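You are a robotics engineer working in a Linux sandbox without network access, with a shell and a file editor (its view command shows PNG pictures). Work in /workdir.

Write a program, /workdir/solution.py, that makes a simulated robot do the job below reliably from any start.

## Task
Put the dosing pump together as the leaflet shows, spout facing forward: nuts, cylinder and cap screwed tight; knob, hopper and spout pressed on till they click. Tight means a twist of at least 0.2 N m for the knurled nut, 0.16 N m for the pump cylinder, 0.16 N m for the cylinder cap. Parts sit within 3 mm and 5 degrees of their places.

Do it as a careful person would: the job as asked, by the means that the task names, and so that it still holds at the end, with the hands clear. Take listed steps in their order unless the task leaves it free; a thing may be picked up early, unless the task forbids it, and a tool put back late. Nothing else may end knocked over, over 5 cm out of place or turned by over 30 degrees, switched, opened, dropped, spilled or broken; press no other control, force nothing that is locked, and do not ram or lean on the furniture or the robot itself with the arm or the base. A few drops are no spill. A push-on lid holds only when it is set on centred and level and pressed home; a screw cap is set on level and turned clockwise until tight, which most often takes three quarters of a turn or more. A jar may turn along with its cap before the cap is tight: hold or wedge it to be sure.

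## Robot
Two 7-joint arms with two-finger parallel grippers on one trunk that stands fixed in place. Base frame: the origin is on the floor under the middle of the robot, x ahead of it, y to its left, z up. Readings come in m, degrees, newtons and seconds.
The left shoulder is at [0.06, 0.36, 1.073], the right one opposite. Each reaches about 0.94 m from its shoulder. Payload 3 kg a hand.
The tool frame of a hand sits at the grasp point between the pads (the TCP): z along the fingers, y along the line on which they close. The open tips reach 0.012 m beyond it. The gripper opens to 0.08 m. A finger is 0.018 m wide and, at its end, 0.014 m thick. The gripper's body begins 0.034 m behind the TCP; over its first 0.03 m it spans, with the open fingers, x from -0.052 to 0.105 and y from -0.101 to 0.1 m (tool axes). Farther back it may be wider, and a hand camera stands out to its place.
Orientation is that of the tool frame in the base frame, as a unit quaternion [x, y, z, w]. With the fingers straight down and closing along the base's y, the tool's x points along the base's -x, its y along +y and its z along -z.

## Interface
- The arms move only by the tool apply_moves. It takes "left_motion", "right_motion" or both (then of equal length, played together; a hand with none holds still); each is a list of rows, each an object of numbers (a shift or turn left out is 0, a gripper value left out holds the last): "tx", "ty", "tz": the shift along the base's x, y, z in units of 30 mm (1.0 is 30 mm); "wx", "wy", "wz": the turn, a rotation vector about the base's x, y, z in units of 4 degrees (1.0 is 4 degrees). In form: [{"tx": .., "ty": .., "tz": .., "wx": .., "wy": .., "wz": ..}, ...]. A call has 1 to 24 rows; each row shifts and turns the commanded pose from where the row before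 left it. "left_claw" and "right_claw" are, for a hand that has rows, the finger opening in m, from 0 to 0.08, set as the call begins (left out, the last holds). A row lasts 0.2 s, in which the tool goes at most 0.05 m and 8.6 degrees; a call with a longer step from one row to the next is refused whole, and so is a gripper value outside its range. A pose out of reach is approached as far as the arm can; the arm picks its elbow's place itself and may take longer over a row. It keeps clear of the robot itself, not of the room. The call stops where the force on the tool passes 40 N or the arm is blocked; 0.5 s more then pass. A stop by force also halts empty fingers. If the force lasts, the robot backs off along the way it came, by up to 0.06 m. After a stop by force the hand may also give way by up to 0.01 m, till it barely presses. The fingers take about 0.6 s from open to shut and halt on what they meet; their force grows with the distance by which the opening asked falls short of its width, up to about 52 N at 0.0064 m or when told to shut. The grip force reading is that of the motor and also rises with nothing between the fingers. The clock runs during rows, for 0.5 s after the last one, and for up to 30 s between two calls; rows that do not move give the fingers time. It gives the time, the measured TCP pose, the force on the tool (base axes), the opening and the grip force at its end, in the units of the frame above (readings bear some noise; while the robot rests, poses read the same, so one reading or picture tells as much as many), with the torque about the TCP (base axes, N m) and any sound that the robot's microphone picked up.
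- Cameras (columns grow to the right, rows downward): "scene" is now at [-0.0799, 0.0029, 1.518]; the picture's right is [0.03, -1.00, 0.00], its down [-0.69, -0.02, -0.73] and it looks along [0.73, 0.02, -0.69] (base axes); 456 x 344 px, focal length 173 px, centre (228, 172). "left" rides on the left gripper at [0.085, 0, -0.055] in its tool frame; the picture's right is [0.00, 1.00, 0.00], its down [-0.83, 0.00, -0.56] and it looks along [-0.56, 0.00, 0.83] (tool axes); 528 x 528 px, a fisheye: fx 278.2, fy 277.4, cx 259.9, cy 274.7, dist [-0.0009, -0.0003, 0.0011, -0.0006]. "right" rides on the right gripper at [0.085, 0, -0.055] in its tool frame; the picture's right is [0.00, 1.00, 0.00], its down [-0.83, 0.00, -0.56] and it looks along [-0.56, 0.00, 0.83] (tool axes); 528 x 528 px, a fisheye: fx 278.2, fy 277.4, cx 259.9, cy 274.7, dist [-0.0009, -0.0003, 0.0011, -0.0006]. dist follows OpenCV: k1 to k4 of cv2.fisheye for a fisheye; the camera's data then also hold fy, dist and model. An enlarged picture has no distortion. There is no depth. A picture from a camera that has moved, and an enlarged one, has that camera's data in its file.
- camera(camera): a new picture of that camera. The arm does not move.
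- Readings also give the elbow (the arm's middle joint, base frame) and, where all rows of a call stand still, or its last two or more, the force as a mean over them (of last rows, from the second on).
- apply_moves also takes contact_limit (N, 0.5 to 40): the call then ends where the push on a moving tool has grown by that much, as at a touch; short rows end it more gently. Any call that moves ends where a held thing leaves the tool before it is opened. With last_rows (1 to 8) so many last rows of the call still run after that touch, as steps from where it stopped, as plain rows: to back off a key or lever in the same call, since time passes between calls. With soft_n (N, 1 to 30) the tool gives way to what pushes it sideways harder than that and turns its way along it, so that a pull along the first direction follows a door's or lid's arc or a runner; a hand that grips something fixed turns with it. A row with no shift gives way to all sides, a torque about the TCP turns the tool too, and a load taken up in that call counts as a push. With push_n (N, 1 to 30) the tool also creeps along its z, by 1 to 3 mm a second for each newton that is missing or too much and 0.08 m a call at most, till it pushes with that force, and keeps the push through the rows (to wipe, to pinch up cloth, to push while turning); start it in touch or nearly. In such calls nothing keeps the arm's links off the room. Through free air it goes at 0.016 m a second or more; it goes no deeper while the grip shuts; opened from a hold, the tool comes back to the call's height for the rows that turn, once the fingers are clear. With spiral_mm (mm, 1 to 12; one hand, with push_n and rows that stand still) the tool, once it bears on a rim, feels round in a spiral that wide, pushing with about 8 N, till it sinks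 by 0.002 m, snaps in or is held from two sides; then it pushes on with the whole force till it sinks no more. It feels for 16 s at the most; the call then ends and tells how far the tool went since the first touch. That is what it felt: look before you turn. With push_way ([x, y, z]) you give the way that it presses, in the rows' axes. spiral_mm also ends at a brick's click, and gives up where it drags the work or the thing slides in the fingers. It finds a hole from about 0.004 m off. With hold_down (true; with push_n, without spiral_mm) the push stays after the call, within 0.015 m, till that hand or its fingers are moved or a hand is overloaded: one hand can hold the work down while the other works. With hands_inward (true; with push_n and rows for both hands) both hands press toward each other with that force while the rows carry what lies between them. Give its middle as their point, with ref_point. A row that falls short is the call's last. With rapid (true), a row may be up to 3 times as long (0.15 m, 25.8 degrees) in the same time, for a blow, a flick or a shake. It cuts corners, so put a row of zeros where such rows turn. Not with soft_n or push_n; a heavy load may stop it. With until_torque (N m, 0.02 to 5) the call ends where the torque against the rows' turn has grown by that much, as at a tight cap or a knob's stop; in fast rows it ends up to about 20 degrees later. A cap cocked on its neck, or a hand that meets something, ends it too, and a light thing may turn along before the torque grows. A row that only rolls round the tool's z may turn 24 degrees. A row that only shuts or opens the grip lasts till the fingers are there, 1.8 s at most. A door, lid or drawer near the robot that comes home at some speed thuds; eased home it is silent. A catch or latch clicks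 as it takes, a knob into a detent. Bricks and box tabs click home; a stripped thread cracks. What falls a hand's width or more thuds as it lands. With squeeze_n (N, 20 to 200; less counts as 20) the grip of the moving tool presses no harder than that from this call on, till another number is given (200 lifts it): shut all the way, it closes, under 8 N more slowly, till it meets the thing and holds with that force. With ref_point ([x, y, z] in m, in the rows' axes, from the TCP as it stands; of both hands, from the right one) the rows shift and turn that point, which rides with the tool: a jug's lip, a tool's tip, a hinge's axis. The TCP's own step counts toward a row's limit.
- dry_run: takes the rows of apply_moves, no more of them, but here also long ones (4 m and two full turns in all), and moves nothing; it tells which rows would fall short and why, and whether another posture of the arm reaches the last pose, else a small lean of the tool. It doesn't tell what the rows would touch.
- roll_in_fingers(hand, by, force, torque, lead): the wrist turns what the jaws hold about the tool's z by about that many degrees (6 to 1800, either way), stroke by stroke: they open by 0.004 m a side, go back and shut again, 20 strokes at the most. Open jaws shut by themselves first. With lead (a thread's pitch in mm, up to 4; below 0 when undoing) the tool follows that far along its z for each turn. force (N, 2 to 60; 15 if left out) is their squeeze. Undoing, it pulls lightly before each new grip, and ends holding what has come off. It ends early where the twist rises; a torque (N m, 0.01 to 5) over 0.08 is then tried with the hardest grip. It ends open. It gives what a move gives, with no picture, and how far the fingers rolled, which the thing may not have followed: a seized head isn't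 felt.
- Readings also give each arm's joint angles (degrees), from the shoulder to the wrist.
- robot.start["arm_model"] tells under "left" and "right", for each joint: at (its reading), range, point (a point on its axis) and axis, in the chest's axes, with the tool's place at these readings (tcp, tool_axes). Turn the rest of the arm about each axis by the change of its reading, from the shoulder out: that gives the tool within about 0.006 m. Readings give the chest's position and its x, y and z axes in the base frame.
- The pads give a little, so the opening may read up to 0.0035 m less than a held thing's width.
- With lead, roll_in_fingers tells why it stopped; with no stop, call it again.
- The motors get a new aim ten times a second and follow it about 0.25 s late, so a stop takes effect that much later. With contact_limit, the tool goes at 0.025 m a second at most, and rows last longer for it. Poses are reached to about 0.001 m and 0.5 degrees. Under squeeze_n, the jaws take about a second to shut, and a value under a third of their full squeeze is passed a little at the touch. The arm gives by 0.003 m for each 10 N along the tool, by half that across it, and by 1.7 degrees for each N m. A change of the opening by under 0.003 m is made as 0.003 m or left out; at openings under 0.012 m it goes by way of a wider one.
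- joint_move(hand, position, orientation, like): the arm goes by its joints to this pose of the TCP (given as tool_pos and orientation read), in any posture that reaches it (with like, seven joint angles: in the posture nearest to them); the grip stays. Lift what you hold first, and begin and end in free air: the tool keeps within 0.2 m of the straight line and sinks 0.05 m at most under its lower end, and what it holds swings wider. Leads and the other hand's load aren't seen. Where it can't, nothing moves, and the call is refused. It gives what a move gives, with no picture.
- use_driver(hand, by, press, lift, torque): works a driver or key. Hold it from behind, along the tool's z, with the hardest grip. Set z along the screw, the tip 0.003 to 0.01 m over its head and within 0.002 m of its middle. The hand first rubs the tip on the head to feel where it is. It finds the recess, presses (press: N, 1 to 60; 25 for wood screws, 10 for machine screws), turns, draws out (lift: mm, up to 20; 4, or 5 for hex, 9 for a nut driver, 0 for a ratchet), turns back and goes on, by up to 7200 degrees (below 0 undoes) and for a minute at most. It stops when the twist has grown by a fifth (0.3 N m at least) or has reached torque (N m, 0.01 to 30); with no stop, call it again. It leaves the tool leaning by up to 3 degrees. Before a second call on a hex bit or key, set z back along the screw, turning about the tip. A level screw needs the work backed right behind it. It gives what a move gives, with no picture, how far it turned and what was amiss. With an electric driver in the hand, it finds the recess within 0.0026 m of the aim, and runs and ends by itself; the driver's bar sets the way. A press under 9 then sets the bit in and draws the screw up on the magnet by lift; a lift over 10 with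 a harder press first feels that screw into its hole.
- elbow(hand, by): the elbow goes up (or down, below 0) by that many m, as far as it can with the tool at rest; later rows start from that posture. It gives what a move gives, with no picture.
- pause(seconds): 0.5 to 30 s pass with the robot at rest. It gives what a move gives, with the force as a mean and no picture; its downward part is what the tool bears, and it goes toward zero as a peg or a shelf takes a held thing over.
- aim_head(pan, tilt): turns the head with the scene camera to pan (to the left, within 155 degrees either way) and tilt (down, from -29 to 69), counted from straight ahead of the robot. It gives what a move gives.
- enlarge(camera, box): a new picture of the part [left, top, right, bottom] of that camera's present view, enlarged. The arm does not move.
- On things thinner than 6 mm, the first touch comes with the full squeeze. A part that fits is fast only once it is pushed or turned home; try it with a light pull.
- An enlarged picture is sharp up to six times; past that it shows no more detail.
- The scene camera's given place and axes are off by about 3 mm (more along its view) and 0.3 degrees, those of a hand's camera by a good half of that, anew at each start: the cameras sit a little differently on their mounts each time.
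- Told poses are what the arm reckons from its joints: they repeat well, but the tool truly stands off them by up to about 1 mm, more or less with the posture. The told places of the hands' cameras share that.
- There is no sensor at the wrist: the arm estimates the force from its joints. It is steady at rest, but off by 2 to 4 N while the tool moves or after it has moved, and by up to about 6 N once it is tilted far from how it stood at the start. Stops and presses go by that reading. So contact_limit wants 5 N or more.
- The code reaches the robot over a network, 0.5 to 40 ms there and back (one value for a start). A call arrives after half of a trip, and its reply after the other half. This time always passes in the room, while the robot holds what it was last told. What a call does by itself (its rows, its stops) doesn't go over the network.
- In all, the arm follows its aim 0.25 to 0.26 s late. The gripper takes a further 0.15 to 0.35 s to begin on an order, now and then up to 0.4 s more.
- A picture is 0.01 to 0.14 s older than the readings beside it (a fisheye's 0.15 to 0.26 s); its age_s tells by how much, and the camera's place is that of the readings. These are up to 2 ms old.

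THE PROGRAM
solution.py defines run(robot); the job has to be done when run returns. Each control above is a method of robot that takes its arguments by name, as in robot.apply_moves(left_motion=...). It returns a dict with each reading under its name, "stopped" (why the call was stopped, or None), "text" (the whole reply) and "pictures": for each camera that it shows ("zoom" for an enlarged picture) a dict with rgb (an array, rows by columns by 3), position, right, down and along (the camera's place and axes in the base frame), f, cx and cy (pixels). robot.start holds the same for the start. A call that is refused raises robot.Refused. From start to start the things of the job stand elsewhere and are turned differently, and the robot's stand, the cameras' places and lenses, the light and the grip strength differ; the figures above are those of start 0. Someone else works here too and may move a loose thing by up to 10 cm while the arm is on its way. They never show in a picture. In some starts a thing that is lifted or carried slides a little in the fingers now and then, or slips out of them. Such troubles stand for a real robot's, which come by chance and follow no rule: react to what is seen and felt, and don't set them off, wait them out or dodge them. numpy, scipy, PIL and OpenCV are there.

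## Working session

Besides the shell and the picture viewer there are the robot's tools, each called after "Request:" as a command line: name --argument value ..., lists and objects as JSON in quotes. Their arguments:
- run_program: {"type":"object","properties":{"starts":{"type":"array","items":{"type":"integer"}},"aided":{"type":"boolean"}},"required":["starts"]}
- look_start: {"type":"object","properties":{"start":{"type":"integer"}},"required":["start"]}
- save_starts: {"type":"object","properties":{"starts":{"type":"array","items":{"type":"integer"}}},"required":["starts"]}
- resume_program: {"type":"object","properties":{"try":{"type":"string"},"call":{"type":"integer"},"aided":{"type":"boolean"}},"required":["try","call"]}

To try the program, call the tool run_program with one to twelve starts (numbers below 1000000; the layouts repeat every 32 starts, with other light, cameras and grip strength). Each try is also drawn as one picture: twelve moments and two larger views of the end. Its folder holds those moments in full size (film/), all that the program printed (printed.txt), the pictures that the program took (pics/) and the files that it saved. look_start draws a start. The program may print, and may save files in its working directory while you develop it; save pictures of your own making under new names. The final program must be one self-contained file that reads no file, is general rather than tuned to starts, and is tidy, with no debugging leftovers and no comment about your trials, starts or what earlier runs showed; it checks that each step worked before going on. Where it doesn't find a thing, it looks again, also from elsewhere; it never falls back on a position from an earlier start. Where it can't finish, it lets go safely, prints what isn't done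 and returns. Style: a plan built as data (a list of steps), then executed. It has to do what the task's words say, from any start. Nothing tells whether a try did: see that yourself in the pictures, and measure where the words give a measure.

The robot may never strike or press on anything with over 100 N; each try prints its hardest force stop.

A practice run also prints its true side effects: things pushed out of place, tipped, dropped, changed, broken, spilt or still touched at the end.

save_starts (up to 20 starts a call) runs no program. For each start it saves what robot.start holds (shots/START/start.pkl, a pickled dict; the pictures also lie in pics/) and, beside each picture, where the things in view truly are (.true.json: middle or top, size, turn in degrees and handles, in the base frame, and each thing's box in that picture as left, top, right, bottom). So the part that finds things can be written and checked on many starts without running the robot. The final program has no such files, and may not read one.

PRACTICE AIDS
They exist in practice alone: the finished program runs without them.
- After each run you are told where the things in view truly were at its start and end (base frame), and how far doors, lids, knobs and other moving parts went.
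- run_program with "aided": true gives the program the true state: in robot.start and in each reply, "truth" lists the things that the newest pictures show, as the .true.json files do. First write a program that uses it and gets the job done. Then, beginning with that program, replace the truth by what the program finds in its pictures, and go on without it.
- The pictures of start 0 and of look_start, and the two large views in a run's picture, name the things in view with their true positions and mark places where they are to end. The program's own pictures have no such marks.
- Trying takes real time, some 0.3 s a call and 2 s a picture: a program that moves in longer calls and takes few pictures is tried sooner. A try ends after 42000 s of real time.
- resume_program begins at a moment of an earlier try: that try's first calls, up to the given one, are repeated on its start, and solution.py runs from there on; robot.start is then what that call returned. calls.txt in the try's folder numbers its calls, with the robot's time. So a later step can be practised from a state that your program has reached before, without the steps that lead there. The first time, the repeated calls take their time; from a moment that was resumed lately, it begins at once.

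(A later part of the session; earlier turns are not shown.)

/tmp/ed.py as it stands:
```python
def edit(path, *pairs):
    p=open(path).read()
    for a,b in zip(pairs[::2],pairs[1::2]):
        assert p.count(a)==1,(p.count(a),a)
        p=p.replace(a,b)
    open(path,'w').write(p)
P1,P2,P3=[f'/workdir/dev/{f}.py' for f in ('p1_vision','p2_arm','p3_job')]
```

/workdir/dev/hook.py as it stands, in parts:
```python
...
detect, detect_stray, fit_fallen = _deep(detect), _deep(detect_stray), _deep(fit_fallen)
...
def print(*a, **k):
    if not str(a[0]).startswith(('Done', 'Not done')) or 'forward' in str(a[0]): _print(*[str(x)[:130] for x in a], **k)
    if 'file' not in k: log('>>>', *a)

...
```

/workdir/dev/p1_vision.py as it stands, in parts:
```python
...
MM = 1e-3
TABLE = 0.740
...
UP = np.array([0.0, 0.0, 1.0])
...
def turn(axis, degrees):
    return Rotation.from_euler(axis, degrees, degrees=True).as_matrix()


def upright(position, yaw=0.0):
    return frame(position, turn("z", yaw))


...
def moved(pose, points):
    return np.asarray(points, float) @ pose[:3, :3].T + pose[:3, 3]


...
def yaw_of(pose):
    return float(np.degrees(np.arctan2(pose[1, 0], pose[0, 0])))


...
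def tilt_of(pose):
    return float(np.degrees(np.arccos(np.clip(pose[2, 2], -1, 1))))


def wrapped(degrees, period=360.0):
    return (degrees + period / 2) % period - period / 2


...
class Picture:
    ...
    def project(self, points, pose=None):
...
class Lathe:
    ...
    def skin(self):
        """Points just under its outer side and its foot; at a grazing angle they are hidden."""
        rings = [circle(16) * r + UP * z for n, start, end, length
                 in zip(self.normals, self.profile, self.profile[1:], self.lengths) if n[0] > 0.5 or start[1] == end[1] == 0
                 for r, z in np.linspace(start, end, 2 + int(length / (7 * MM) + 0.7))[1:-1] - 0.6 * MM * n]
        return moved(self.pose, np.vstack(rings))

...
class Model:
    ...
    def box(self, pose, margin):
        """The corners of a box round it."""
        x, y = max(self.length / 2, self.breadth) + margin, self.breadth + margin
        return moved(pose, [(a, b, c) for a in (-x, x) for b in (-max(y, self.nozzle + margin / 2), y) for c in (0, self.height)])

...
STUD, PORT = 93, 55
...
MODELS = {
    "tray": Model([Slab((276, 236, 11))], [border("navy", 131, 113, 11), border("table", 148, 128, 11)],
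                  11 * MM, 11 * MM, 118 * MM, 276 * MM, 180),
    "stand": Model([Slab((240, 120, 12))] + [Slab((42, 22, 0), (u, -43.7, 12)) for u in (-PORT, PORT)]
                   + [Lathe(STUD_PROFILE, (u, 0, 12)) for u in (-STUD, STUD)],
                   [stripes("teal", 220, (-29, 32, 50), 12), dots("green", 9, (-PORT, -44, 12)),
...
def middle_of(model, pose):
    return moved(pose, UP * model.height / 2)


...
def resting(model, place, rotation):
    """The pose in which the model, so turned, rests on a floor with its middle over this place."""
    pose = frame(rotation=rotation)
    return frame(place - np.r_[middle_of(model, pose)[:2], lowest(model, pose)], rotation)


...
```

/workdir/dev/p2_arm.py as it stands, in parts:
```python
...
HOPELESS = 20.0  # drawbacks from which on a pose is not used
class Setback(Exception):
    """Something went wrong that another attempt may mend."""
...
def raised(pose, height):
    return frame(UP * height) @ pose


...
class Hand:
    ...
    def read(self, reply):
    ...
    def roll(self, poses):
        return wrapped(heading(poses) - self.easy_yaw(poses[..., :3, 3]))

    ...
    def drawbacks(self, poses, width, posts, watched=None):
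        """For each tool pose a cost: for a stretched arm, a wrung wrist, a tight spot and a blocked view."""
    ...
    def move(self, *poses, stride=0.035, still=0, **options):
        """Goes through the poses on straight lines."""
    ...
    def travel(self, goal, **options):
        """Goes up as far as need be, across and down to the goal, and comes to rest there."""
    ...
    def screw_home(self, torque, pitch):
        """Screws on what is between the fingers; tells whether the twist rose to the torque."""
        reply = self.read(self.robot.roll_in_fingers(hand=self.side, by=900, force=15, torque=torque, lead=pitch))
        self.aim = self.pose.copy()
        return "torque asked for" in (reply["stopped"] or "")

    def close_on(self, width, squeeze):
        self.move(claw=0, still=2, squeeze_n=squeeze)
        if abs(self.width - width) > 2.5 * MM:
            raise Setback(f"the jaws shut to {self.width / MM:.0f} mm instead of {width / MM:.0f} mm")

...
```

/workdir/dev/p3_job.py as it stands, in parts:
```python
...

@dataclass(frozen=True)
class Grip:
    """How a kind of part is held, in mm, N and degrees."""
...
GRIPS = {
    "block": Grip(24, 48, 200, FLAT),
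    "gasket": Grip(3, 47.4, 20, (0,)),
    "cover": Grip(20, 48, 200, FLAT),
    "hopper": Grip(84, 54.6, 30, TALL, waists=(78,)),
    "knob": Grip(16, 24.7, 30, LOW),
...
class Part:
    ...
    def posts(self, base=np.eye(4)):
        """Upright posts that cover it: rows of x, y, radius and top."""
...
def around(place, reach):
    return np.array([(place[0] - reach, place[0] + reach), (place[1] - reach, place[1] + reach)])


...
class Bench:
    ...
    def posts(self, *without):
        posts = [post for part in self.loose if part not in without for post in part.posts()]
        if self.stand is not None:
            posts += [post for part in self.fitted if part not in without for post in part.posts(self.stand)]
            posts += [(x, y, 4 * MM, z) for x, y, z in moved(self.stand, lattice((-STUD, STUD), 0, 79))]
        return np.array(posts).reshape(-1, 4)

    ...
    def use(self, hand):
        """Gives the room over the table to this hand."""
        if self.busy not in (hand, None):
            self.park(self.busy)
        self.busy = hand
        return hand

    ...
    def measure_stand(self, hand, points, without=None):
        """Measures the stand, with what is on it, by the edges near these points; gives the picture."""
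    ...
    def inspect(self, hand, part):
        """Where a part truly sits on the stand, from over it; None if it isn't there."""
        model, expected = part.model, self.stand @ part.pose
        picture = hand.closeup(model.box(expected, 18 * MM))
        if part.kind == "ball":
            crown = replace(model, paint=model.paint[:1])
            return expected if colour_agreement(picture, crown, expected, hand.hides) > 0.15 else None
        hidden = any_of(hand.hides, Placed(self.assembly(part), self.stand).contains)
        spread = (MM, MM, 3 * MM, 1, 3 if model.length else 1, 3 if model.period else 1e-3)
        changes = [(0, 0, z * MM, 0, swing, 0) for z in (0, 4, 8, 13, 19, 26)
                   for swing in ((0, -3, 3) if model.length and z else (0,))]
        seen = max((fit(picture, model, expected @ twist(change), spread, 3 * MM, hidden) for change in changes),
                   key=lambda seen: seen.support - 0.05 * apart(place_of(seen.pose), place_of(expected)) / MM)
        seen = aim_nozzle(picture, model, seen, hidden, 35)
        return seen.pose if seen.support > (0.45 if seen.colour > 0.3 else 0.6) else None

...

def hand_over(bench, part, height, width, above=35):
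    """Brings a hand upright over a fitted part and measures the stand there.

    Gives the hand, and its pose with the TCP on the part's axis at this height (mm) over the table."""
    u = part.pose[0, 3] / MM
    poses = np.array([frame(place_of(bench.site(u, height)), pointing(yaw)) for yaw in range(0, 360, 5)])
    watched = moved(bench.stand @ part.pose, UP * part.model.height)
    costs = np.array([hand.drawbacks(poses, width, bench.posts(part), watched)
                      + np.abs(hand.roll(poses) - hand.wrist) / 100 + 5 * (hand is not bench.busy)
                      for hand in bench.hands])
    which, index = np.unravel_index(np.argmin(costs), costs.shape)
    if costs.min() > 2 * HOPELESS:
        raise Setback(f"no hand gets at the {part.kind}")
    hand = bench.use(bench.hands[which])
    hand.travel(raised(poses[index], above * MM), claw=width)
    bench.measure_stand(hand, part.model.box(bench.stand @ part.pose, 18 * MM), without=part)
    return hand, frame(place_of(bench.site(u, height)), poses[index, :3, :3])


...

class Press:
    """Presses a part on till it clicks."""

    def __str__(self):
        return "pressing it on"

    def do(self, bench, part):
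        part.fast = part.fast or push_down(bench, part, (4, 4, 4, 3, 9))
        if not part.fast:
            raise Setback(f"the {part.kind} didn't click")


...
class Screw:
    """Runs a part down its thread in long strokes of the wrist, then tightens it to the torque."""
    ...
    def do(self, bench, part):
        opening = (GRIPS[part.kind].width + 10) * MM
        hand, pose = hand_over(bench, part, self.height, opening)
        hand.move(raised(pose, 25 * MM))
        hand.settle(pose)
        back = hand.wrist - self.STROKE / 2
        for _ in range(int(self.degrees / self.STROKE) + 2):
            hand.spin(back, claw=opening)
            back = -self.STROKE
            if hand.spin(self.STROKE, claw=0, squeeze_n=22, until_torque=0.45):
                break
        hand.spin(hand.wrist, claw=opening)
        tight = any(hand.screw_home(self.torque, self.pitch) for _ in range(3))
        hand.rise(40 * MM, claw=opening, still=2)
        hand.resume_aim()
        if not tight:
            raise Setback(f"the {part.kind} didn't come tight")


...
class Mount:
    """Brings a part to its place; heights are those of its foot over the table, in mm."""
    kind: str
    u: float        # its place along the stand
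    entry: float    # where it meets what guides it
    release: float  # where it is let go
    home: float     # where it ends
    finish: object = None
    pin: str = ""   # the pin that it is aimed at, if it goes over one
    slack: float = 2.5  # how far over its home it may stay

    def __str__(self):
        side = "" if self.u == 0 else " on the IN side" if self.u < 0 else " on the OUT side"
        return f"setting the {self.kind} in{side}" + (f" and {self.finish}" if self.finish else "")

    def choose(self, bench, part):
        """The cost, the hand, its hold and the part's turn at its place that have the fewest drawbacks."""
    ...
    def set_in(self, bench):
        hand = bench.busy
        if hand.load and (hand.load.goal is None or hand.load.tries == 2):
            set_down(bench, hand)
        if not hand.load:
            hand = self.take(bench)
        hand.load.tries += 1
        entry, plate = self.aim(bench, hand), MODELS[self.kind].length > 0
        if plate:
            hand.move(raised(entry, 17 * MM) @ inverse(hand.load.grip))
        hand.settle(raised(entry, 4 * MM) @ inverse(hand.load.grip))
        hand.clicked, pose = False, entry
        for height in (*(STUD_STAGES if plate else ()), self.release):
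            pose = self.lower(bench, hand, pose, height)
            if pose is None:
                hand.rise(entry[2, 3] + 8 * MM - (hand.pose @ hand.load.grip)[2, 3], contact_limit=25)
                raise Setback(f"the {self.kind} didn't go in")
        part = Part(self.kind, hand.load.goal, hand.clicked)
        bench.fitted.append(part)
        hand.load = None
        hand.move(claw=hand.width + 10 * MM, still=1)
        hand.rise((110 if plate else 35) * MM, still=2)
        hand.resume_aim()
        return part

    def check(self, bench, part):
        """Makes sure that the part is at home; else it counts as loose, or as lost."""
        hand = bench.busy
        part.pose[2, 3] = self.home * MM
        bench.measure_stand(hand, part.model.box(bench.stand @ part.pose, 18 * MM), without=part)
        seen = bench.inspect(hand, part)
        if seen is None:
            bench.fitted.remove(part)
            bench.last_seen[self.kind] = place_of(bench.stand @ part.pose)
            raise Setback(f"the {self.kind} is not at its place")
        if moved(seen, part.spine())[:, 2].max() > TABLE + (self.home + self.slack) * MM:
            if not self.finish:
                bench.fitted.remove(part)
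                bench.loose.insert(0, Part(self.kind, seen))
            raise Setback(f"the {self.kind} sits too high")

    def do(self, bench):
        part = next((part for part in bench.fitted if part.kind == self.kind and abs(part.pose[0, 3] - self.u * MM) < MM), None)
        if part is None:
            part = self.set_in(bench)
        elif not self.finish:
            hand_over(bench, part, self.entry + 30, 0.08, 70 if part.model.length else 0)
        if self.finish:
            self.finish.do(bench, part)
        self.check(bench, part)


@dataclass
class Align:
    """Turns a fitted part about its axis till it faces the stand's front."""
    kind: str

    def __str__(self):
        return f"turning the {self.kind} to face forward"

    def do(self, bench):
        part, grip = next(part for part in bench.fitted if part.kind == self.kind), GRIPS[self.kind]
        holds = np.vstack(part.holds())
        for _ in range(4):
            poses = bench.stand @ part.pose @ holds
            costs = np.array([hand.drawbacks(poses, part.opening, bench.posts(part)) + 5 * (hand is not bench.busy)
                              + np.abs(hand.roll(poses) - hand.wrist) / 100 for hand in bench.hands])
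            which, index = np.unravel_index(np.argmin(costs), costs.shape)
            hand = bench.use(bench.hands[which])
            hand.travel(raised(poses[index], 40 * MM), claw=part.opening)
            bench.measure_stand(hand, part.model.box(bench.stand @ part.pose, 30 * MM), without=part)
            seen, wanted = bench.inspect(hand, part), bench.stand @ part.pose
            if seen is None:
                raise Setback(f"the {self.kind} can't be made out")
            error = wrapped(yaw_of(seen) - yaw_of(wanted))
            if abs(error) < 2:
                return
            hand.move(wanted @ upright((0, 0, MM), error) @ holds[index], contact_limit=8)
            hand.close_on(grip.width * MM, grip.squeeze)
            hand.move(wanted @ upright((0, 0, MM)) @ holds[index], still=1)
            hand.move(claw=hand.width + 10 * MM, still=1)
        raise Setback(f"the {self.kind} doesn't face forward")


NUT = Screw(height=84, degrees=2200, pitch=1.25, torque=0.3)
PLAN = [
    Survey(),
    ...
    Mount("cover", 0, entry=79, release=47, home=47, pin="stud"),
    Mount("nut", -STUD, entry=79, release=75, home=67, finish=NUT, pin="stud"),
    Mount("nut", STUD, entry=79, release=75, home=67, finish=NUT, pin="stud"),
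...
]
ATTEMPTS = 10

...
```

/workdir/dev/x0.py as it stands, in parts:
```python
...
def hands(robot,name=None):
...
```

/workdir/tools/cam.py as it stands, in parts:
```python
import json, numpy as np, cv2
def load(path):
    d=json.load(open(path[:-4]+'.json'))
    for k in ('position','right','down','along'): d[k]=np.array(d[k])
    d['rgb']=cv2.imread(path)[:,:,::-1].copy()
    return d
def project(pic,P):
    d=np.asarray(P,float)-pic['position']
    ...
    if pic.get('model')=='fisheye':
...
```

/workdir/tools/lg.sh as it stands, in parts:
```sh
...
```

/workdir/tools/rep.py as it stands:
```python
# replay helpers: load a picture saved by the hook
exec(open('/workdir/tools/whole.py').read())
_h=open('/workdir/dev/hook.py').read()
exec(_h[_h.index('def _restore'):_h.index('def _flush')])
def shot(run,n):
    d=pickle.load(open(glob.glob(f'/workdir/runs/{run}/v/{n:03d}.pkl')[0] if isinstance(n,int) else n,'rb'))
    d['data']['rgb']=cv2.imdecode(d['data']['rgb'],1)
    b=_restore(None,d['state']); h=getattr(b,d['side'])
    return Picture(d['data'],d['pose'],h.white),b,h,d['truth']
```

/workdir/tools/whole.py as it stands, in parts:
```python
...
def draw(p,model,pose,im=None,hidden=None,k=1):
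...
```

```bash
cd /workdir; cat tools/ed.py; cp dev/p1_vision.py bak/p1_037.py; cp dev/p2_arm.py bak/p2_037.py; cp dev/p3_job.py bak/p3_037.py
cat > /tmp/e1.py <<'EOF'
exec(open('/workdir/tools/ed.py').read())
s=open(P3).read()
a=s.index('@dataclass\nclass Align:'); b=s.index('NUT = Screw(')
s=s[:a]+s[b:]
s=s.replace('''class Press:
    """Presses a part on till it clicks."""
''','''class Align:
    """Turns a part about its axis till it faces the stand's front; once it has clicked, it won't turn."""

    def __str__(self):
        return "turning it to face forward"

    def do(self, bench, part):
        grip, holds = GRIPS[part.kind], np.vstack(part.holds())
        for _ in range(0 if part.fast else 3):
            hand, index = best_of(bench, bench.stand @ part.pose @ holds, part.opening, bench.posts(part))
            hand.travel(raised(bench.stand @ part.pose @ holds[index], 40 * MM), claw=part.opening)
            seen, wanted = bench.inspect(hand, part), bench.stand @ part.pose
            error = 0 if seen is None else wrapped(yaw_of(seen) - yaw_of(wanted))
            if abs(error) < 2:
                return
            grasp = wanted @ upright((0, 0, 0), error) @ holds[index]
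            hand.move(raised(grasp, 25 * MM))
            if hand.move(grasp, contact_limit=8):
                raise Setback(f"the fingers met something on the way to the {part.kind}")
            hand.close_on(grip.width * MM, grip.squeeze)
            hand.move(wanted @ holds[index], still=1)
            hand.move(claw=hand.width + 10 * MM, still=1)


class Press:
    """Presses a part on till it clicks."""
''')
open(P3,'w').write(s)
edit(P3,
'''def hand_over(bench, part, height, width, above=35):
''','''def best_of(bench, poses, width, posts, watched=None):
    """The hand, and which of these tool poses, with the fewest drawbacks."""
    costs = np.array([hand.drawbacks(poses, width, posts, watched) + np.abs(hand.roll(poses) - hand.wrist) / 100
                      + 5 * (hand is not bench.busy) for hand in bench.hands])
    which, index = np.unravel_index(np.argmin(costs), costs.shape)
    if costs.min() > 2 * HOPELESS:
        raise Setback("no hand gets there")
    return bench.use(bench.hands[which]), index


def hand_over(bench, part, height, width, above=35):
''',
'''    watched = moved(bench.stand @ part.pose, UP * part.model.height)
    costs = np.array([hand.drawbacks(poses, width, bench.posts(part), watched)
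                      + np.abs(hand.roll(poses) - hand.wrist) / 100 + 5 * (hand is not bench.busy)
                      for hand in bench.hands])
    which, index = np.unravel_index(np.argmin(costs), costs.shape)
    if costs.min() > 2 * HOPELESS:
        raise Setback(f"no hand gets at the {part.kind}")
    hand = bench.use(bench.hands[which])
    hand.travel(raised(poses[index], above * MM), claw=width)
''','''    hand, index = best_of(bench, poses, width, bench.posts(part), moved(bench.stand @ part.pose, UP * part.model.height))
    hand.travel(raised(poses[index], above * MM), claw=width)
''',
'''        """Where a part truly sits on the stand, from over it; None if it isn't there."""
        model, expected = part.model, self.stand @ part.pose
''','''        """Where a part truly sits on the stand, from over it; None if it isn't there."""
        self.measure_stand(hand, part.model.box(self.stand @ part.pose, 18 * MM), without=part)
        model, expected = part.model, self.stand @ part.pose
''',
'''        hand = bench.busy
        part.pose[2, 3] = self.home * MM
        bench.measure_stand(hand, part.model.box(bench.stand @ part.pose, 18 * MM), without=part)
        seen = bench.inspect(hand, part)
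''','''        part.pose[2, 3] = self.home * MM
        seen = bench.inspect(bench.busy, part)
''',
'''            raise Setback(f"the {self.kind} sits too high")
''','''            raise Setback(f"the {self.kind} sits too high")
        if part.model.nozzle and abs(wrapped(yaw_of(seen) - yaw_of(bench.stand))) > 5:
            raise Setback(f"the {self.kind} doesn't face forward")
''',
'''        if self.finish:
            self.finish.do(bench, part)
''','''        for action in self.finish:
            action.do(bench, part)
''',
'''    finish: object = None
''','''    finish: tuple = ()  # what is done to it then
''',
'''        return f"setting the {self.kind} in{side}" + (f" and {self.finish}" if self.finish else "")
''','''        return ", ".join([f"setting the {self.kind} in{side}", *map(str, self.finish)])
''',
'''        for _ in range(int(self.degrees / self.STROKE) + 2):''','''        for _ in range(int(self.degrees / self.STROKE) + 1):''',
'''NUT = Screw(height=84, degrees=2200, pitch=1.25, torque=0.3)
''','''SCREW_NUT = Screw(height=84, degrees=2200, pitch=1.25, torque=0.3)
SCREW_CYLINDER = Screw(height=128, degrees=720, pitch=1.5, torque=0.25)
SCREW_CAP = Screw(height=144, degrees=720, pitch=1.5, torque=0.25)
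''')
s=open(P3).read()
a=s.index('    Mount("nut", -STUD'); b=s.index('ATTEMPTS =')
s=s[:a]+'''    Mount("nut", -STUD, entry=79, release=75, home=67, pin="stud", finish=(SCREW_NUT,)),
    Mount("nut", STUD, entry=79, release=75, home=67, pin="stud", finish=(SCREW_NUT,)),
    Mount("cylinder", 0, entry=67, release=61, home=57, finish=(SCREW_CYLINDER,)),
    Mount("piston", 0, entry=133, release=72, home=72),
    Mount("cap", 0, entry=172, release=128, home=124, pin="rod", finish=(SCREW_CAP,)),
    Mount("knob", 0, entry=172, release=165, home=164, pin="rod", finish=(Press(),)),
    Mount("hopper", -PORT, entry=67, release=58, home=57, finish=(Press(),)),
    Mount("spout", PORT, entry=67, release=58, home=57, finish=(Align(), Press())),
]
'''+s[b:]
open(P3,'w').write(s)
edit(P2,'by=900, force=15,','by=900, force=40,')
EOF
python3 /tmp/e1.py; sed -i "s/or 'forward' in str(a\[0\])/or 'spout' in str(a[0])/" dev/hook.py; tools/dev.sh; grep -n "Not done" dev/hook.py
```

```text
def edit(path, *pairs):
    p=open(path).read()
    for a,b in zip(pairs[::2],pairs[1::2]):
        assert p.count(a)==1,(p.count(a),a)
        p=p.replace(a,b)
    open(path,'w').write(p)
P1,P2,P3=[f'/workdir/dev/{f}.py' for f in ('p1_vision','p2_arm','p3_job')]
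130:    if not str(a[0]).startswith(('Done', 'Not done')) or 'spout' in str(a[0]): _print(*[str(x)[:130] for x in a], **k)
```

```bash
cd /workdir; W=170 tools/lg.sh 037_start21 11 11 90
```

```text
356 === step 11: setting the cylinder in and screwing it tight   cpu 47 wall 1030
356 plan mount cylinder tilt 0 cost 2.0
357 R r17 dt5.2 claw: 0.0544 [864.0,-123.9,857.7] y30 l20 q7 -15 F [0.0,-0.3,-0.5] T0.02 w54.6
p76 359 fit cylinder sup 0.72 col 1.00 at [864.1,-123.7,745.0] yaw 0.0 tilt 0.0 shift [-0.5,-0.1,0.0] | err [0.1,0.3] z 0.0 yaw 0.0
359 R r1 dt1.0  [863.3,-123.6,843.7] y30 l20 q7 -15 F [0.2,-0.2,-0.1] T-0.05 w54.6
360 R r2 dt1.7 cl: 8 [863.4,-123.5,812.7] y30 l20 q7 -15 F [0.1,-0.5,-0.1] T0.08 w54.6
361 R r2 dt1.4 sq: 30,claw: 0.0 [863.5,-123.6,813.1] y30 l20 q7 -15 F [-0.3,-1.2,0.1] T0.05 w33.0
362 R r3 dt1.9  [864.4,-123.2,832.9] y30 l20 q7 -15 F [0.9,-0.6,-0.4] T-0.08 w32.4
363 R r18 dt3.3  [695.9,77.3,909.4] y52 l20 q7 -16 F [-1.1,1.1,-0.1] T-0.16 w0.0 stopped in row 14 (right hand): the held thing left the tool
363 >>> Setback in setting the cylinder in and screwing it tight: stopped in row 14 (right hand): the held thing left the tool
364 R r1 dt0.9 claw: 0.012 [697.9,75.0,909.2] y52 l20 q7 -16 F [0.8,-0.5,-1.5] T0.12 w12.0
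365 R r3 dt2.9 cl: 20 [699.5,72.8,938.8] y52 l20 q7 -16 F [0.6,-1.5,0.0] T-0.03 w12.0
366 R r11 dt2.8 claw: 0.08 [656.0,77.2,1009.9] y-0 l-0 q7 37 F [-0.2,-0.1,0.2] T-0.11 w80.1
p80 371 fit cylinder sup 0.42 col 0.99 at [617.8,-61.5,776.1] yaw -85.9 tilt 102.3 shift [5.8,1.3,7.4] | err [-0.3,-27.5] z 39.1 yaw 0.0 tilt 90
371 R r5 dt18.5 claw: 0.08 [620.3,49.7,1010.0] y-0 l0 q7 37 F [1.5,0.9,0.8] T0.00 w80.1
p84 376 fit cylinder sup 0.35 col 1.00 at [612.2,71.5,752.7] yaw -162.7 tilt 79.8 shift [2.0,0.0,-0.6] | err [-1.6,31.1] z 15.7 yaw 0.0 tilt 90
376 R r8 dt19.6 claw: 0.08 [724.7,7.9,1010.0] y-0 l-0 q7 30 F [0.8,0.2,0.7] T-0.04 w80.1
p88 381 fit cylinder sup 0.34 col 0.76 at [997.7,189.7,754.9] yaw 100.1 tilt 93.7 shift [0.3,-0.7,-0.1] | err [391.4,149.9] z 17.9 yaw 0.0 tilt 90
381 R r17 dt22.8  [500.3,-420.4,999.7] y-37 l-0 q7 32 F [0.7,-0.5,-0.3] T-0.12 w80.1
382 L r8 dt2.2 claw: 0.08 [619.9,299.7,1009.8] y-0 l-0 q7 6 F [0.4,-0.7,-1.4] T0.01 w79.8
p92 387 fit cylinder sup 0.39 col 0.77 at [685.6,155.7,775.5] yaw -132.8 tilt 89.3 shift [5.7,-5.6,0.9] | err [96.7,125.1] z 38.5 yaw 0.0 tilt 90
387 L r8 dt21.1 claw: 0.08 [799.7,299.6,1010.0] y0 l-0 q7 6 F [-1.4,-0.4,-0.4] T0.02 w79.8
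p96 391 fit cylinder sup 0.51 col 0.87 at [935.7,293.0,755.7] yaw 6.7 tilt 55.2 shift [-3.1,-0.1,0.8] | err [351.8,293.5] z 18.7 yaw 0.0 tilt 90
391 plan mount cylinder tilt 55 cost inf
391 plan move cylinder tilt 55 at [967.0,296.0,777.0] cost inf None cpu 0.0
391 >>> Setback in setting the cylinder in and screwing it tight: no hand gets at the cylinder
392 L r1 dt21.5 claw: 0.08 [799.7,299.7,1010.0] y0 l-0 q7 6 F [-1.4,-0.4,-0.5] T0.02 w79.8
393 L r3 dt2.2 cl: 20 [799.5,299.6,1039.8] y0 l-0 q7 6 F [-0.2,-2.3,-1.3] T-0.11 w79.8
394 L r11 dt2.7 claw: 0.08 [655.7,77.2,1010.1] y0 l-0 q7 28 F [-0.5,0.3,-1.9] T0.00 w79.8
p100 399 fit cylinder sup 0.37 col 1.00 at [602.2,14.0,766.4] yaw -179.1 tilt 81.9 shift [0.0,0.2,0.2] | err [-50.4,10.8] z 29.4 yaw 0.0 tilt 90
399 L r5 dt20.4 claw: 0.08 [620.0,50.4,1010.2] y0 l-0 q7 31 F [0.7,0.3,0.1] T0.05 w79.8
p104 404 fit cylinder sup 0.36 col 0.92 at [618.3,73.1,760.2] yaw -79.9 tilt 79.2 shift [4.0,0.4,3.1] | err [5.0,32.8] z 23.2 yaw 0.0 tilt 90
404 L r8 dt20.2 claw: 0.08 [760.9,65.8,1010.1] y0 l-0 q7 25 F [-2.0,0.8,-0.2] T-0.05 w79.8
p108 409 fit cylinder sup 0.36 col 0.93 at [966.6,123.7,750.2] yaw -52.8 tilt 81.1 shift [2.8,1.5,-3.9] | err [388.8,125.7] z 13.2 yaw 0.0 tilt 90
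409 L r11 dt26.7 claw: 0.08 [619.9,299.9,1010.3] y-0 l-0 q7 6 F [-0.7,-1.1,-1.6] T0.02 w79.8
p112 414 fit cylinder sup 0.42 col 0.86 at [641.0,203.0,779.9] yaw -139.8 tilt 90.7 shift [0.0,-0.0,0.1] | err [52.2,172.5] z 42.9 yaw 0.0 tilt 90
414 L r8 dt23.1 claw: 0.08 [799.4,299.7,1009.5] y0 l-0 q7 6 F [-1.8,0.2,-2.3] T0.09 w79.8
p116 418 fit cylinder sup 0.48 col 0.86 at [937.4,293.4,753.6] yaw 6.6 tilt 52.0 shift [-1.7,-0.0,-0.9] | err [352.2,293.8] z 16.6 yaw 0.0 tilt 90
418 plan mount cylinder tilt 43 cost inf
418 plan move cylinder tilt 43 at [970.0,297.0,777.0] cost inf None cpu 0.0
418 >>> Setback in setting the cylinder in and screwing it tight: no hand gets at the cylinder
419 L r1 dt23.3 claw: 0.08 [799.3,299.8,1009.4] y0 l-0 q7 6 F [-1.7,0.2,-2.4] T0.07 w79.8
420 L r3 dt2.1 cl: 20 [799.5,300.0,1039.4] y0 l-0 q7 6 F [-0.5,0.1,-1.9] T-0.09 w79.8
421 L r11 dt2.8 claw: 0.08 [655.4,77.1,1010.0] y0 l-0 q7 27 F [-0.9,-1.6,-1.4] T-0.07 w79.8
p120 426 fit cylinder sup 0.36 col 1.00 at [602.2,13.7,765.7] yaw -115.9 tilt 82.1 shift [0.1,1.6,0.7] | err [-50.5,10.6] z 28.7 yaw 0.0 tilt 90
426 L r5 dt20.6 claw: 0.08 [619.6,50.2,1010.3] y0 l-0 q7 31 F [0.2,-0.5,-2.3] T0.07 w79.8
p124 431 fit cylinder sup 0.37 col 0.92 at [619.0,72.7,758.0] yaw -82.3 tilt 79.0 shift [0.3,2.0,6.4] | err [5.7,32.5] z 21.0 yaw 0.0 tilt 90
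431 L r8 dt19.9 claw: 0.08 [760.6,65.8,1010.0] y0 l-0 q7 25 F [-1.6,0.7,-1.2] T-0.13 w79.8
p128 436 fit cylinder sup 0.38 col 0.75 at [996.0,187.4,758.1] yaw 95.0 tilt 90.2 shift [4.2,-3.7,0.4] | err [386.2,146.8] z 21.1 yaw 0.0 tilt 90
436 L r11 dt25.1 claw: 0.08 [619.7,299.9,1009.9] y-0 l0 q7 6 F [1.1,-1.7,-2.2] T-0.07 w79.8
p132 441 fit cylinder sup 0.41 col 0.86 at [641.4,202.3,779.0] yaw -137.6 tilt 90.2 shift [0.0,0.0,-0.1] | err [52.6,171.7] z 42.0 yaw 0.0 tilt 90
441 L r8 dt20.6 claw: 0.08 [799.6,299.8,1009.7] y-0 l0 q7 5 F [-1.5,0.1,-2.6] T-0.11 w79.8
p136 446 fit cylinder sup 0.48 col 0.85 at [936.5,293.1,755.2] yaw 6.4 tilt 55.7 shift [-0.8,-0.1,1.1] | err [352.7,293.6] z 18.2 yaw 0.0 tilt 90
446 L r14 dt21.3  [499.5,420.5,1000.2] y13 l0 q7 5 F [-0.1,-1.1,-0.9] T-0.09 w79.8
447 R r11 dt2.9 claw: 0.08 [620.1,-199.7,1009.6] y-0 l-0 q7 16 F [0.9,-1.2,0.1] T0.08 w80.1
p140 452 fit cylinder sup 0.35 col 1.00 at [618.0,-73.6,743.6] yaw 90.8 tilt 57.0 shift [0.2,0.3,1.1] | err [0.4,-44.8] z 6.6 yaw 0.0 tilt 90
452 R r8 dt18.1 claw: 0.08 [800.1,-200.3,1009.7] y-0 l-0 q7 12 F [0.2,-0.6,0.8] T-0.10 w80.1
p144 457 fit cylinder sup 0.30 col 1.00 at [810.6,13.3,779.6] yaw 69.4 tilt 117.3 shift [-3.3,2.6,8.4] | err [184.8,-21.7] z 42.6 yaw 0.0 tilt 90
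457 R r14 dt18.3  [500.1,-419.7,999.4] y-20 l-0 q7 15 F [0.5,-1.0,0.0] T-0.17 w80.1
458 L r8 dt2.2 claw: 0.08 [619.7,550.3,1009.8] y0 l-0 q7 -20 F [-1.9,0.6,-1.4] T-0.07 w79.8
p148 463 fit cylinder sup 0.33 col 1.00 at [596.3,709.4,756.1] yaw -179.1 tilt 87.7 shift [0.4,-0.1,6.7] | err [-56.7,706.2] z 19.1 yaw 0.0 tilt 90
463 L r8 dt17.5 claw: 0.08 [796.4,548.5,1010.1] y-0 l-0 q7 -17 F [-1.0,-0.1,-3.4] T-0.03 w79.8
p152 468 fit cylinder sup 0.34 col 1.00 at [965.3,709.9,751.9] yaw -41.3 tilt 90.1 shift [2.5,3.7,0.0] | err [322.8,733.1] z 14.9 yaw 0.0 tilt 90
468 L r14 dt18.1  [499.9,419.4,999.3] y-7 l0 q7 -14 F [0.8,0.9,-0.8] T-0.17 w79.8
469 R r8 dt2.1 claw: 0.08 [620.2,-449.6,1009.4] y-0 l-0 q7 -11 F [0.1,0.5,0.5] T-0.02 w80.1
p156 474 fit cylinder sup 0.33 col 1.00 at [539.7,-566.3,741.2] yaw -89.9 tilt 57.7 shift [-0.4,-0.9,-0.0] | err [-75.0,-601.5] z 4.2 yaw 0.0 tilt 90
474 R r8 dt15.2 claw: 0.08 [800.1,-450.2,1010.0] y-0 l-0 q7 -11 F [-0.2,-0.7,0.6] T-0.13 w80.1
p160 478 fit cylinder sup 0.31 col 0.88 at [804.7,-563.0,747.4] yaw -112.1 tilt 57.7 shift [-0.6,4.8,6.1] | err [189.6,-598.1] z 10.4 yaw 0.0 tilt 90
478 >>> Setback in setting the cylinder in and screwing it tight: the cylinder is nowhere to be seen
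479 R r1 dt15.9 claw: 0.08 [800.0,-450.2,1009.8] y-0 l-0 q7 -11 F [-0.1,-0.8,0.5] T-0.11 w80.1
480 R r3 dt2.2 cl: 20 [800.0,-450.0,1039.5] y-0 l-0 q7 -10 F [-1.3,-0.7,0.2] T-0.25 w80.1
481 R r20 dt4.5 claw: 0.08 [656.2,77.2,1009.9] y0 l-0 q7 35 F [-0.3,-0.7,1.0] T-0.12 w80.1
p164 486 fit cylinder sup 0.39 col 1.00 at [612.1,-62.3,776.8] yaw -93.4 tilt 102.3 shift [3.0,1.2,8.4] | err [-5.9,-28.3] z 39.8 yaw 0.0 tilt 90
486 R r5 dt20.3 claw: 0.08 [620.1,49.6,1009.5] y0 l-0 q7 35 F [0.6,0.1,1.0] T-0.06 w80.1
p168 491 fit cylinder sup 0.35 col 0.92 at [617.8,72.8,759.3] yaw -93.6 tilt 79.4 shift [-0.8,1.9,6.4] | err [4.0,32.5] z 22.3 yaw 0.0 tilt 90
491 R r8 dt17.4 claw: 0.08 [725.2,7.8,1009.4] y-0 l0 q7 28 F [0.5,0.4,1.1] T-0.11 w80.1
p172 496 fit cylinder sup 0.34 col 0.75 at [1002.7,190.8,754.9] yaw 100.1 tilt 93.6 shift [4.3,0.2,0.6] | err [396.5,151.0] z 17.9 yaw 0.0 tilt 90
496 R r17 dt23.0  [499.9,-419.9,999.9] y-37 l0 q7 34 F [0.8,-0.1,0.2] T-0.02 w80.1
497 L r8 dt2.2 claw: 0.08 [619.6,299.8,1009.4] y0 l-0 q7 6 F [-1.6,0.2,-1.4] T-0.09 w79.8
p176 502 fit cylinder sup 0.41 col 0.86 at [641.7,202.5,778.6] yaw -138.0 tilt 90.3 shift [-0.3,0.4,0.6] | err [52.8,171.9] z 41.6 yaw 0.0 tilt 90
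502 L r8 dt20.2 claw: 0.08 [800.2,299.7,1009.5] y0 l-0 q7 5 F [-1.3,0.4,-2.1] T-0.03 w79.8
p180 506 fit cylinder sup 0.47 col 0.87 at [935.9,292.9,756.5] yaw 7.1 tilt 51.5 shift [4.0,-0.3,-3.4] | err [350.4,293.2] z 19.5 yaw 0.0 tilt 90
506 plan mount cylinder tilt 52 cost inf
506 plan move cylinder tilt 52 at [970.0,296.0,773.0] cost inf None cpu 0.0
506 >>> Setback in setting the cylinder in and screwing it tight: no hand gets at the cylinder
507 L r1 dt21.4 claw: 0.08 [800.1,299.7,1009.5] y0 l-0 q7 5 F [-1.2,0.5,-2.1] T-0.03 w79.8
508 L r3 dt2.2 cl: 20 [799.7,299.8,1039.4] y0 l-0 q7 5 F [-0.1,-2.2,-4.8] T-0.15 w79.8
509 L r11 dt2.7 claw: 0.08 [655.9,77.2,1010.3] y-0 l-0 q7 27 F [1.4,-2.0,-0.9] T-0.07 w79.8
p184 514 fit cylinder sup 0.39 col 0.98 at [618.1,73.7,755.7] yaw -79.3 tilt 74.8 shift [1.7,0.3,-0.1] | err [5.0,34.1] z 18.7 yaw 0.0 tilt 90
514 L r5 dt18.8 claw: 0.08 [619.9,49.9,1009.9] y-0 l-0 q7 31 F [1.8,-1.2,0.4] T-0.01 w79.8
```

```bash
cd /workdir; cat > /tmp/a.py <<'EOF'
exec(open('/workdir/tools/rep.py').read())
for n in list(range(77,200,3)):
    try: p,b,h,t=shot('037_start21',n)
    except Exception as e: break
    print(n,[ (x['centre'],x.get('yaw'),x.get('tilt'),x['size']) for x in t if 'cyl' in x['name'] and 'cap' not in x['name']])
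print(b.front,b.back,b.stand)
EOF
python3 /tmp/a.py | cut -c1-150; python3 tools/mont.py /tmp/m.png 4 0.5 runs/037_start21/v/0{77,78,79,80,81,82,83,84}.jpg; cat tools/mont.py
```

```text
77 [([0.615, 0.003, 0.757], 93.0, 90, [0.034, 0.034, 0.076])]
80 [([0.615, 0.003, 0.757], 93.0, 90, [0.034, 0.034, 0.076])]
83 [([0.615, 0.003, 0.757], 93.0, 90, [0.034, 0.034, 0.076])]
86 [([0.615, 0.003, 0.757], 93.0, 90, [0.034, 0.034, 0.076])]
89 [([0.615, 0.003, 0.757], 93.0, 90, [0.034, 0.034, 0.076])]
92 [([0.615, 0.003, 0.757], 93.0, 90, [0.034, 0.034, 0.076])]
95 [([0.615, 0.003, 0.757], 93.0, 90, [0.034, 0.034, 0.076])]
98 [([0.615, 0.003, 0.757], 93.0, 90, [0.034, 0.034, 0.076])]
101 [([0.615, 0.003, 0.757], 93.0, 90, [0.034, 0.034, 0.076])]
104 [([0.615, 0.003, 0.757], 93.0, 90, [0.034, 0.034, 0.076])]
107 [([0.615, 0.003, 0.757], 93.0, 90, [0.034, 0.034, 0.076])]
110 [([0.615, 0.003, 0.757], 93.0, 90, [0.034, 0.034, 0.076])]
113 [([0.615, 0.003, 0.757], 93.0, 90, [0.034, 0.034, 0.076])]
116 [([0.615, 0.003, 0.757], 93.0, 90, [0.034, 0.034, 0.076])]
119 [([0.615, 0.003, 0.757], 93.0, 90, [0.034, 0.034, 0.076])]
122 [([0.615, 0.003, 0.757], 93.0, 90, [0.034, 0.034, 0.076])]
125 [([0.615, 0.003, 0.757], 93.0, 90, [0.034, 0.034, 0.076])]
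128 [([0.615, 0.003, 0.757], 93.0, 90, [0.034, 0.034, 0.076])]
131 [([0.615, 0.003, 0.757], 93.0, 90, [0.034, 0.034, 0.076])]
134 [([0.615, 0.003, 0.757], 93.0, 90, [0.034, 0.034, 0.076])]
137 [([0.615, 0.003, 0.757], 93.0, 90, [0.034, 0.034, 0.076])]
140 [([0.615, 0.003, 0.757], 93.0, 90, [0.034, 0.034, 0.076])]
143 [([0.615, 0.003, 0.757], 93.0, 90, [0.034, 0.034, 0.076])]
146 [([0.615, 0.003, 0.757], 93.0, 90, [0.034, 0.034, 0.076])]
149 [([0.615, 0.003, 0.757], 93.0, 90, [0.034, 0.034, 0.076])]
152 [([0.615, 0.003, 0.757], 93.0, 90, [0.034, 0.034, 0.076])]
155 [([0.615, 0.003, 0.757], 93.0, 90, [0.034, 0.034, 0.076])]
158 [([0.615, 0.003, 0.757], 93.0, 90, [0.034, 0.034, 0.076])]
161 [([0.615, 0.003, 0.757], 93.0, 90, [0.034, 0.034, 0.076])]
164 [([0.615, 0.003, 0.757], 93.0, 90, [0.034, 0.034, 0.076])]
167 [([0.615, 0.003, 0.757], 93.0, 90, [0.034, 0.034, 0.076])]
170 [([0.615, 0.003, 0.757], 93.0, 90, [0.034, 0.034, 0.076])]
173 [([0.615, 0.003, 0.757], 93.0, 90, [0.034, 0.034, 0.076])]
176 [([0.615, 0.003, 0.757], 93.0, 90, [0.034, 0.034, 0.076])]
179 [([0.615, 0.003, 0.757], 93.0, 90, [0.034, 0.034, 0.076])]
182 [([0.615, 0.003, 0.757], 93.0, 90, [0.034, 0.034, 0.076])]
185 [([0.615, 0.003, 0.757], 93.0, 90, [0.034, 0.034, 0.076])]
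188 [([0.615, 0.003, 0.757], 93.0, 90, [0.034, 0.034, 0.076])]
191 [([0.615, 0.003, 0.757], 93.0, 90, [0.034, 0.034, 0.076])]
194 [([0.615, 0.003, 0.757], 93.0, 90, [0.034, 0.034, 0.076])]
197 [([0.615, 0.003, 0.757], 93.0, 90, [0.034, 0.034, 0.076])]
0.5250000000000001 0.9443111241632471 [[-0.687 -0.727  0.     0.649]
 [ 0.727 -0.687  0.     0.134]
 [ 0.     0.     1.     0.74 ]
 [ 0.     0.     0.     1.   ]]
import sys, cv2, numpy as np
# mont.py out cols scale files...
out=sys.argv[1]; cols=int(sys.argv[2]); sc=float(sys.argv[3]); fs=sys.argv[4:]
ims=[cv2.resize(cv2.imread(f),None,fx=sc,fy=sc,interpolation=cv2.INTER_CUBIC if sc>1 else cv2.INTER_AREA) for f in fs]
h=max(i.shape[0] for i in ims); w=max(i.shape[1] for i in ims)
rows=(len(ims)+cols-1)//cols
M=np.zeros((rows*h,cols*w,3),np.uint8)
for k,i in enumerate(ims):
    cv2.putText(i,fs[k].split('/')[-1][:-4],(3,12),0,0.45,(0,255,255),1)
    M[k//cols*h:k//cols*h+i.shape[0],k%cols*w:k%cols*w+i.shape[1]]=i
cv2.imwrite(out,M)
```

View /tmp/m.png

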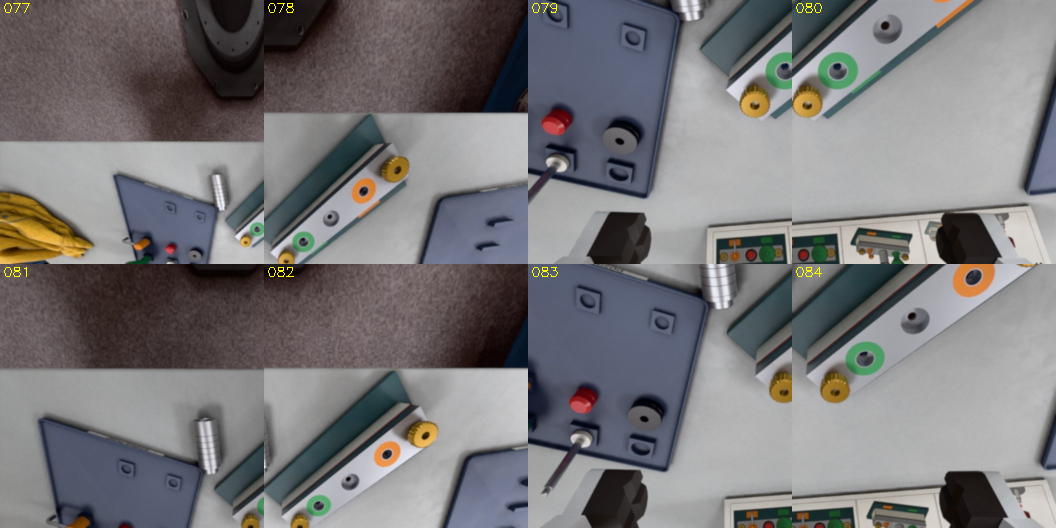

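```bash
cd /workdir; cat tools/whole.py; cat tools/t_scan.py | head -60; cat tools/t_fallen.py | head -50
```

```text
import sys,glob,time,os; sys.path.insert(0,'/workdir/tools')
from cam import load
from kin import things,pickle
for f in ('p1_vision','p2_arm','p3_job'): exec(compile(open(f'/workdir/dev/{f}.py').read(),f,'exec'))
np.set_printoptions(precision=3,suppress=True,linewidth=200)
def white(d):
    p=Picture(d,white=(1,1,1)); im,ok=p.plan(np.arange(.58,.9,.004),p.eye[1]+np.arange(-.3,.3,.004),TABLE)
    im=im[ok]; L=im.sum(1); return np.median(im[L>np.median(L)],0)
def true_pose(t):
    c=np.array(t['centre']); n=t['name'].split()[1]
    if n=='spout': c=c+turn('z',t['yaw'])@[0,0.0205,0]
    return upright([c[0],c[1],t['foot_top_z'][0] if n!='spout' else .745],t['yaw'] if MODELS[n].period else 0)
def draw(p,model,pose,im=None,hidden=None,k=1):
    if im is None: im=cv2.resize(np.clip(p.rgb*175,0,255).astype(np.uint8),None,fx=k,fy=k,interpolation=cv2.INTER_CUBIC)
    for q in p.project(moved(pose,outline(p,model,pose,hidden)[0])): cv2.circle(im,tuple(np.round((q+.5)*k-.5).astype(int).tolist()),1,(255,0,255),-1)
    return im
exec(open('/workdir/tools/whole.py').read())
class R: pass
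for i in sorted(map(int,os.listdir('/workdir/data/survey'))):
    fs=sorted(glob.glob(f'/workdir/data/survey/{i}/*.png')); D=[load(f) for f in fs]
    r=R(); r.start=pickle.load(open(f'/workdir/shots/{i}/start.pkl','rb')); b=Bench(r); T=things(i)
    L=Picture(D[0],white=white(D[0])); W=Picture(D[1],white=white(D[1])); Z=Picture(D[2],white=white(D[1]))
    b.left.pose=frame((.70,.32,1.04),pointing(0)); b.right.pose=frame((.72,-.2,1.0),pointing(0))
    b.left.view=lambda:L; b.right.view=lambda:W; b.right.closeup=lambda p:Z
    out=f'{i:2d}'; t0=time.process_time()
    for hand,plates in ((b.right,False),(b.left,True)):
        v=hand.view(); b.note_front(v); t=b.note_tray(hand,v); c=flat(place_of(t)); sc=fit(v,MODELS['tray'],b.trays[hand.side],hidden=hand.hides)
        kinds=[k for k in GRIPS if bool(MODELS[k].length)==plates]
        mid=np.mean([true_pose(x)[:2,3] for x in T if x['name'].split()[1] in kinds],0)
        out+=f' front {b.front:.3f} tray {sc.support:.2f} {sc.colour:.2f} yaw {wrapped(yaw_of(b.trays[hand.side])-[x for x in T if x['name'].split()[1]==('block' if plates else 'spout')][0]['yaw'],180):.1f} off {np.array([c.real,c.imag])-mid}'
        b.scan(hand,kinds,around((c.real,c.imag),.14)); b.note_rests(t)
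    print(out,'%.1fs'%(time.process_time()-t0))
    o=''
    for p in b.loose:
        tr=min((true_pose(t) for t in T if t['name'].split()[1]==p.kind),key=lambda q:apart(q[:2,3],p.pose[:2,3]))
        o+=f' {p.kind[:4]} {apart(tr[:2,3],p.pose[:2,3])*1e3:.0f}'+(f'/{wrapped(yaw_of(p.pose)-yaw_of(tr),p.model.period):.0f}' if p.model.period else '')
    print('  ',len(b.loose),o)
exec(open('/workdir/tools/rep.py').read())
import re
ims=[]
kinds=sys.argv[1].split(',') if len(sys.argv)>1 else None
for s in (2,3,5,7):
    run=f'034_start{s}'; L=open(f'/workdir/runs/{run}/log.txt').read()
    for n,kind in re.findall(r'picture (\d+) .*\n.*CLOSE (\w+)',L):
        if kind=='ball' or (kinds and kind not in kinds): continue
        p,b,h,tr=shot(run,int(n)); m=MODELS[kind]
        ts=[t for t in tr if kind in t['name'].split()[-1]]
        if not ts: continue
        t=min(ts,key=lambda t:apart(t['centre'],h.pose[:,3]))
        area=around(np.array(t['centre'])+[.006,-.005,0],.02); t0=time.time()
        if t['tilt']==0 and t['foot_top_z'][0]<.746: continue
        fs=sorted(detect_stray(p,m,area,b.floor,h.hides),key=lambda s:-s.score)[:6]
        w=best(fs)
        c=moved(w.pose,(0,-.0205 if kind=='spout' else 0,m.height/2))
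        print(run[4:],n,kind,'true tilt',t['tilt'],f"|",' '.join(f"{x.score:.2f}({x.colour:.1f})@{tilt_of(x.pose):.0f}" for x in fs),'err',np.round((c-t['centre'])*1000,1),f'{time.time()-t0:.1f}s')
        ims.append(cv2.resize(draw(p,m,w.pose,hidden=h.hides),(300,300),interpolation=cv2.INTER_AREA)[:,:,::-1])
while len(ims)%6: ims.append(ims[0]*0)
cv2.imwrite('/tmp/m.png',np.vstack([np.hstack(ims[i:i+6]) for i in range(0,len(ims),6)]))
```

```bash
cd /workdir; cat > /tmp/a.py <<'EOF'
exec(open('/workdir/tools/rep.py').read())
ims=[]
for n in (77,81):
    p,b,h,tr=shot('037_start21',n); m=MODELS['cylinder']
    t=[x for x in tr if 'cyl' in x['name'] and 'cap' not in x['name']][0]; c=np.array(t['centre'])
    for R in (.02,.085):
        fs=sorted(detect_stray(p,m,around(c+[.006,-.005,0],R),b.floor,h.hides),key=lambda s:-s.score)[:8]
        print(n,R,' | '.join(f"{x.support:.2f}({x.colour:.1f})@{tilt_of(x.pose):.0f} {np.round((middle_of(m,x.pose)-c)*1e3)}" for x in fs))
    mm=replace(m,paint=[(m.coat,m.shapes[0].skin())])
    for yaw in (3,183):
        pose=resting(m,np.r_[c[:2],TABLE],turn('ZY',(yaw,90)))
        x=fit_fallen(p,mm,pose,b.floor,h.hides); print(yaw,f"{x.support:.2f}({x.colour:.1f})@{tilt_of(x.pose):.0f} {np.round((middle_of(m,x.pose)-c)*1e3)}")
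        q=p.project(c).astype(int); k=4
        im=draw(p,m,x.pose,hidden=h.hides,k=k); im=np.pad(im,((400,400),(400,400),(0,0)))
        ims.append(im[q[1]*k+400-220:q[1]*k+400+220,q[0]*k+400-140:q[0]*k+400+140,::-1])
cv2.imwrite('/tmp/m.png',np.hstack(ims))
EOF
python3 /tmp/a.py
```

```text
77 0.02 0.41(1.0)@106 [-2. -9. 10.] | 0.34(1.0)@63 [ 0. 10. 11.] | 0.32(1.0)@69 [-11.   2.  10.] | 0.28(1.0)@87 [  2. -30.   1.] | 0.31(0.3)@0 [24. -3. 21.] | 0.29(0.2)@0 [ -6. -12.  21.] | 0.26(0.2)@2 [24. -3. 21.] | 0.19(0.3)@2 [19. -4. 31.]
77 0.085 0.41(1.0)@103 [ -0. -28.   9.] | 0.40(1.0)@102 [ -0. -27.  11.] | 0.34(1.0)@75 [ 4. 34. 10.] | 0.31(1.0)@77 [-18.  49.  10.] | 0.40(0.5)@17 [ 4. 18. 31.] | 0.37(0.2)@0 [-24.  16.  21.] | 0.31(0.3)@0 [24. -3. 21.] | 0.30(0.2)@3 [-20.  14.  22.]
3 0.41(0.9)@90 [ 1. -4.  0.]
183 0.52(1.0)@93 [-0.  2.  2.]
81 0.02 0.34(0.9)@98 [  2. -28.   5.] | 0.32(1.0)@99 [ 0. -9.  7.] | 0.27(1.0)@64 [33. 15. 11.] | 0.26(1.0)@62 [-1. 11. 11.] | 0.24(0.5)@0 [14. -7. 21.] | 0.17(0.5)@2 [13. -6. 21.] | 0.15(0.5)@2 [-9. -4. 32.] | 0.14(0.5)@3 [11. -5. 31.]
81 0.085 0.32(0.9)@100 [ -3. -45.  10.] | 0.31(0.9)@80 [ 7. 32.  6.] | 0.30(1.0)@98 [-17. -29.  10.] | 0.29(1.0)@80 [-21.  31.   5.] | 0.19(0.4)@4 [-41.  10.  22.] | 0.22(0.3)@0 [-41.  12.  21.] | 0.20(0.3)@0 [38. 26. 21.] | 0.17(0.3)@3 [-40.  11.  30.]
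3 0.45(1.0)@89 [2. 1. 1.]
183 0.46(1.0)@92 [-0.  1.  1.]
```

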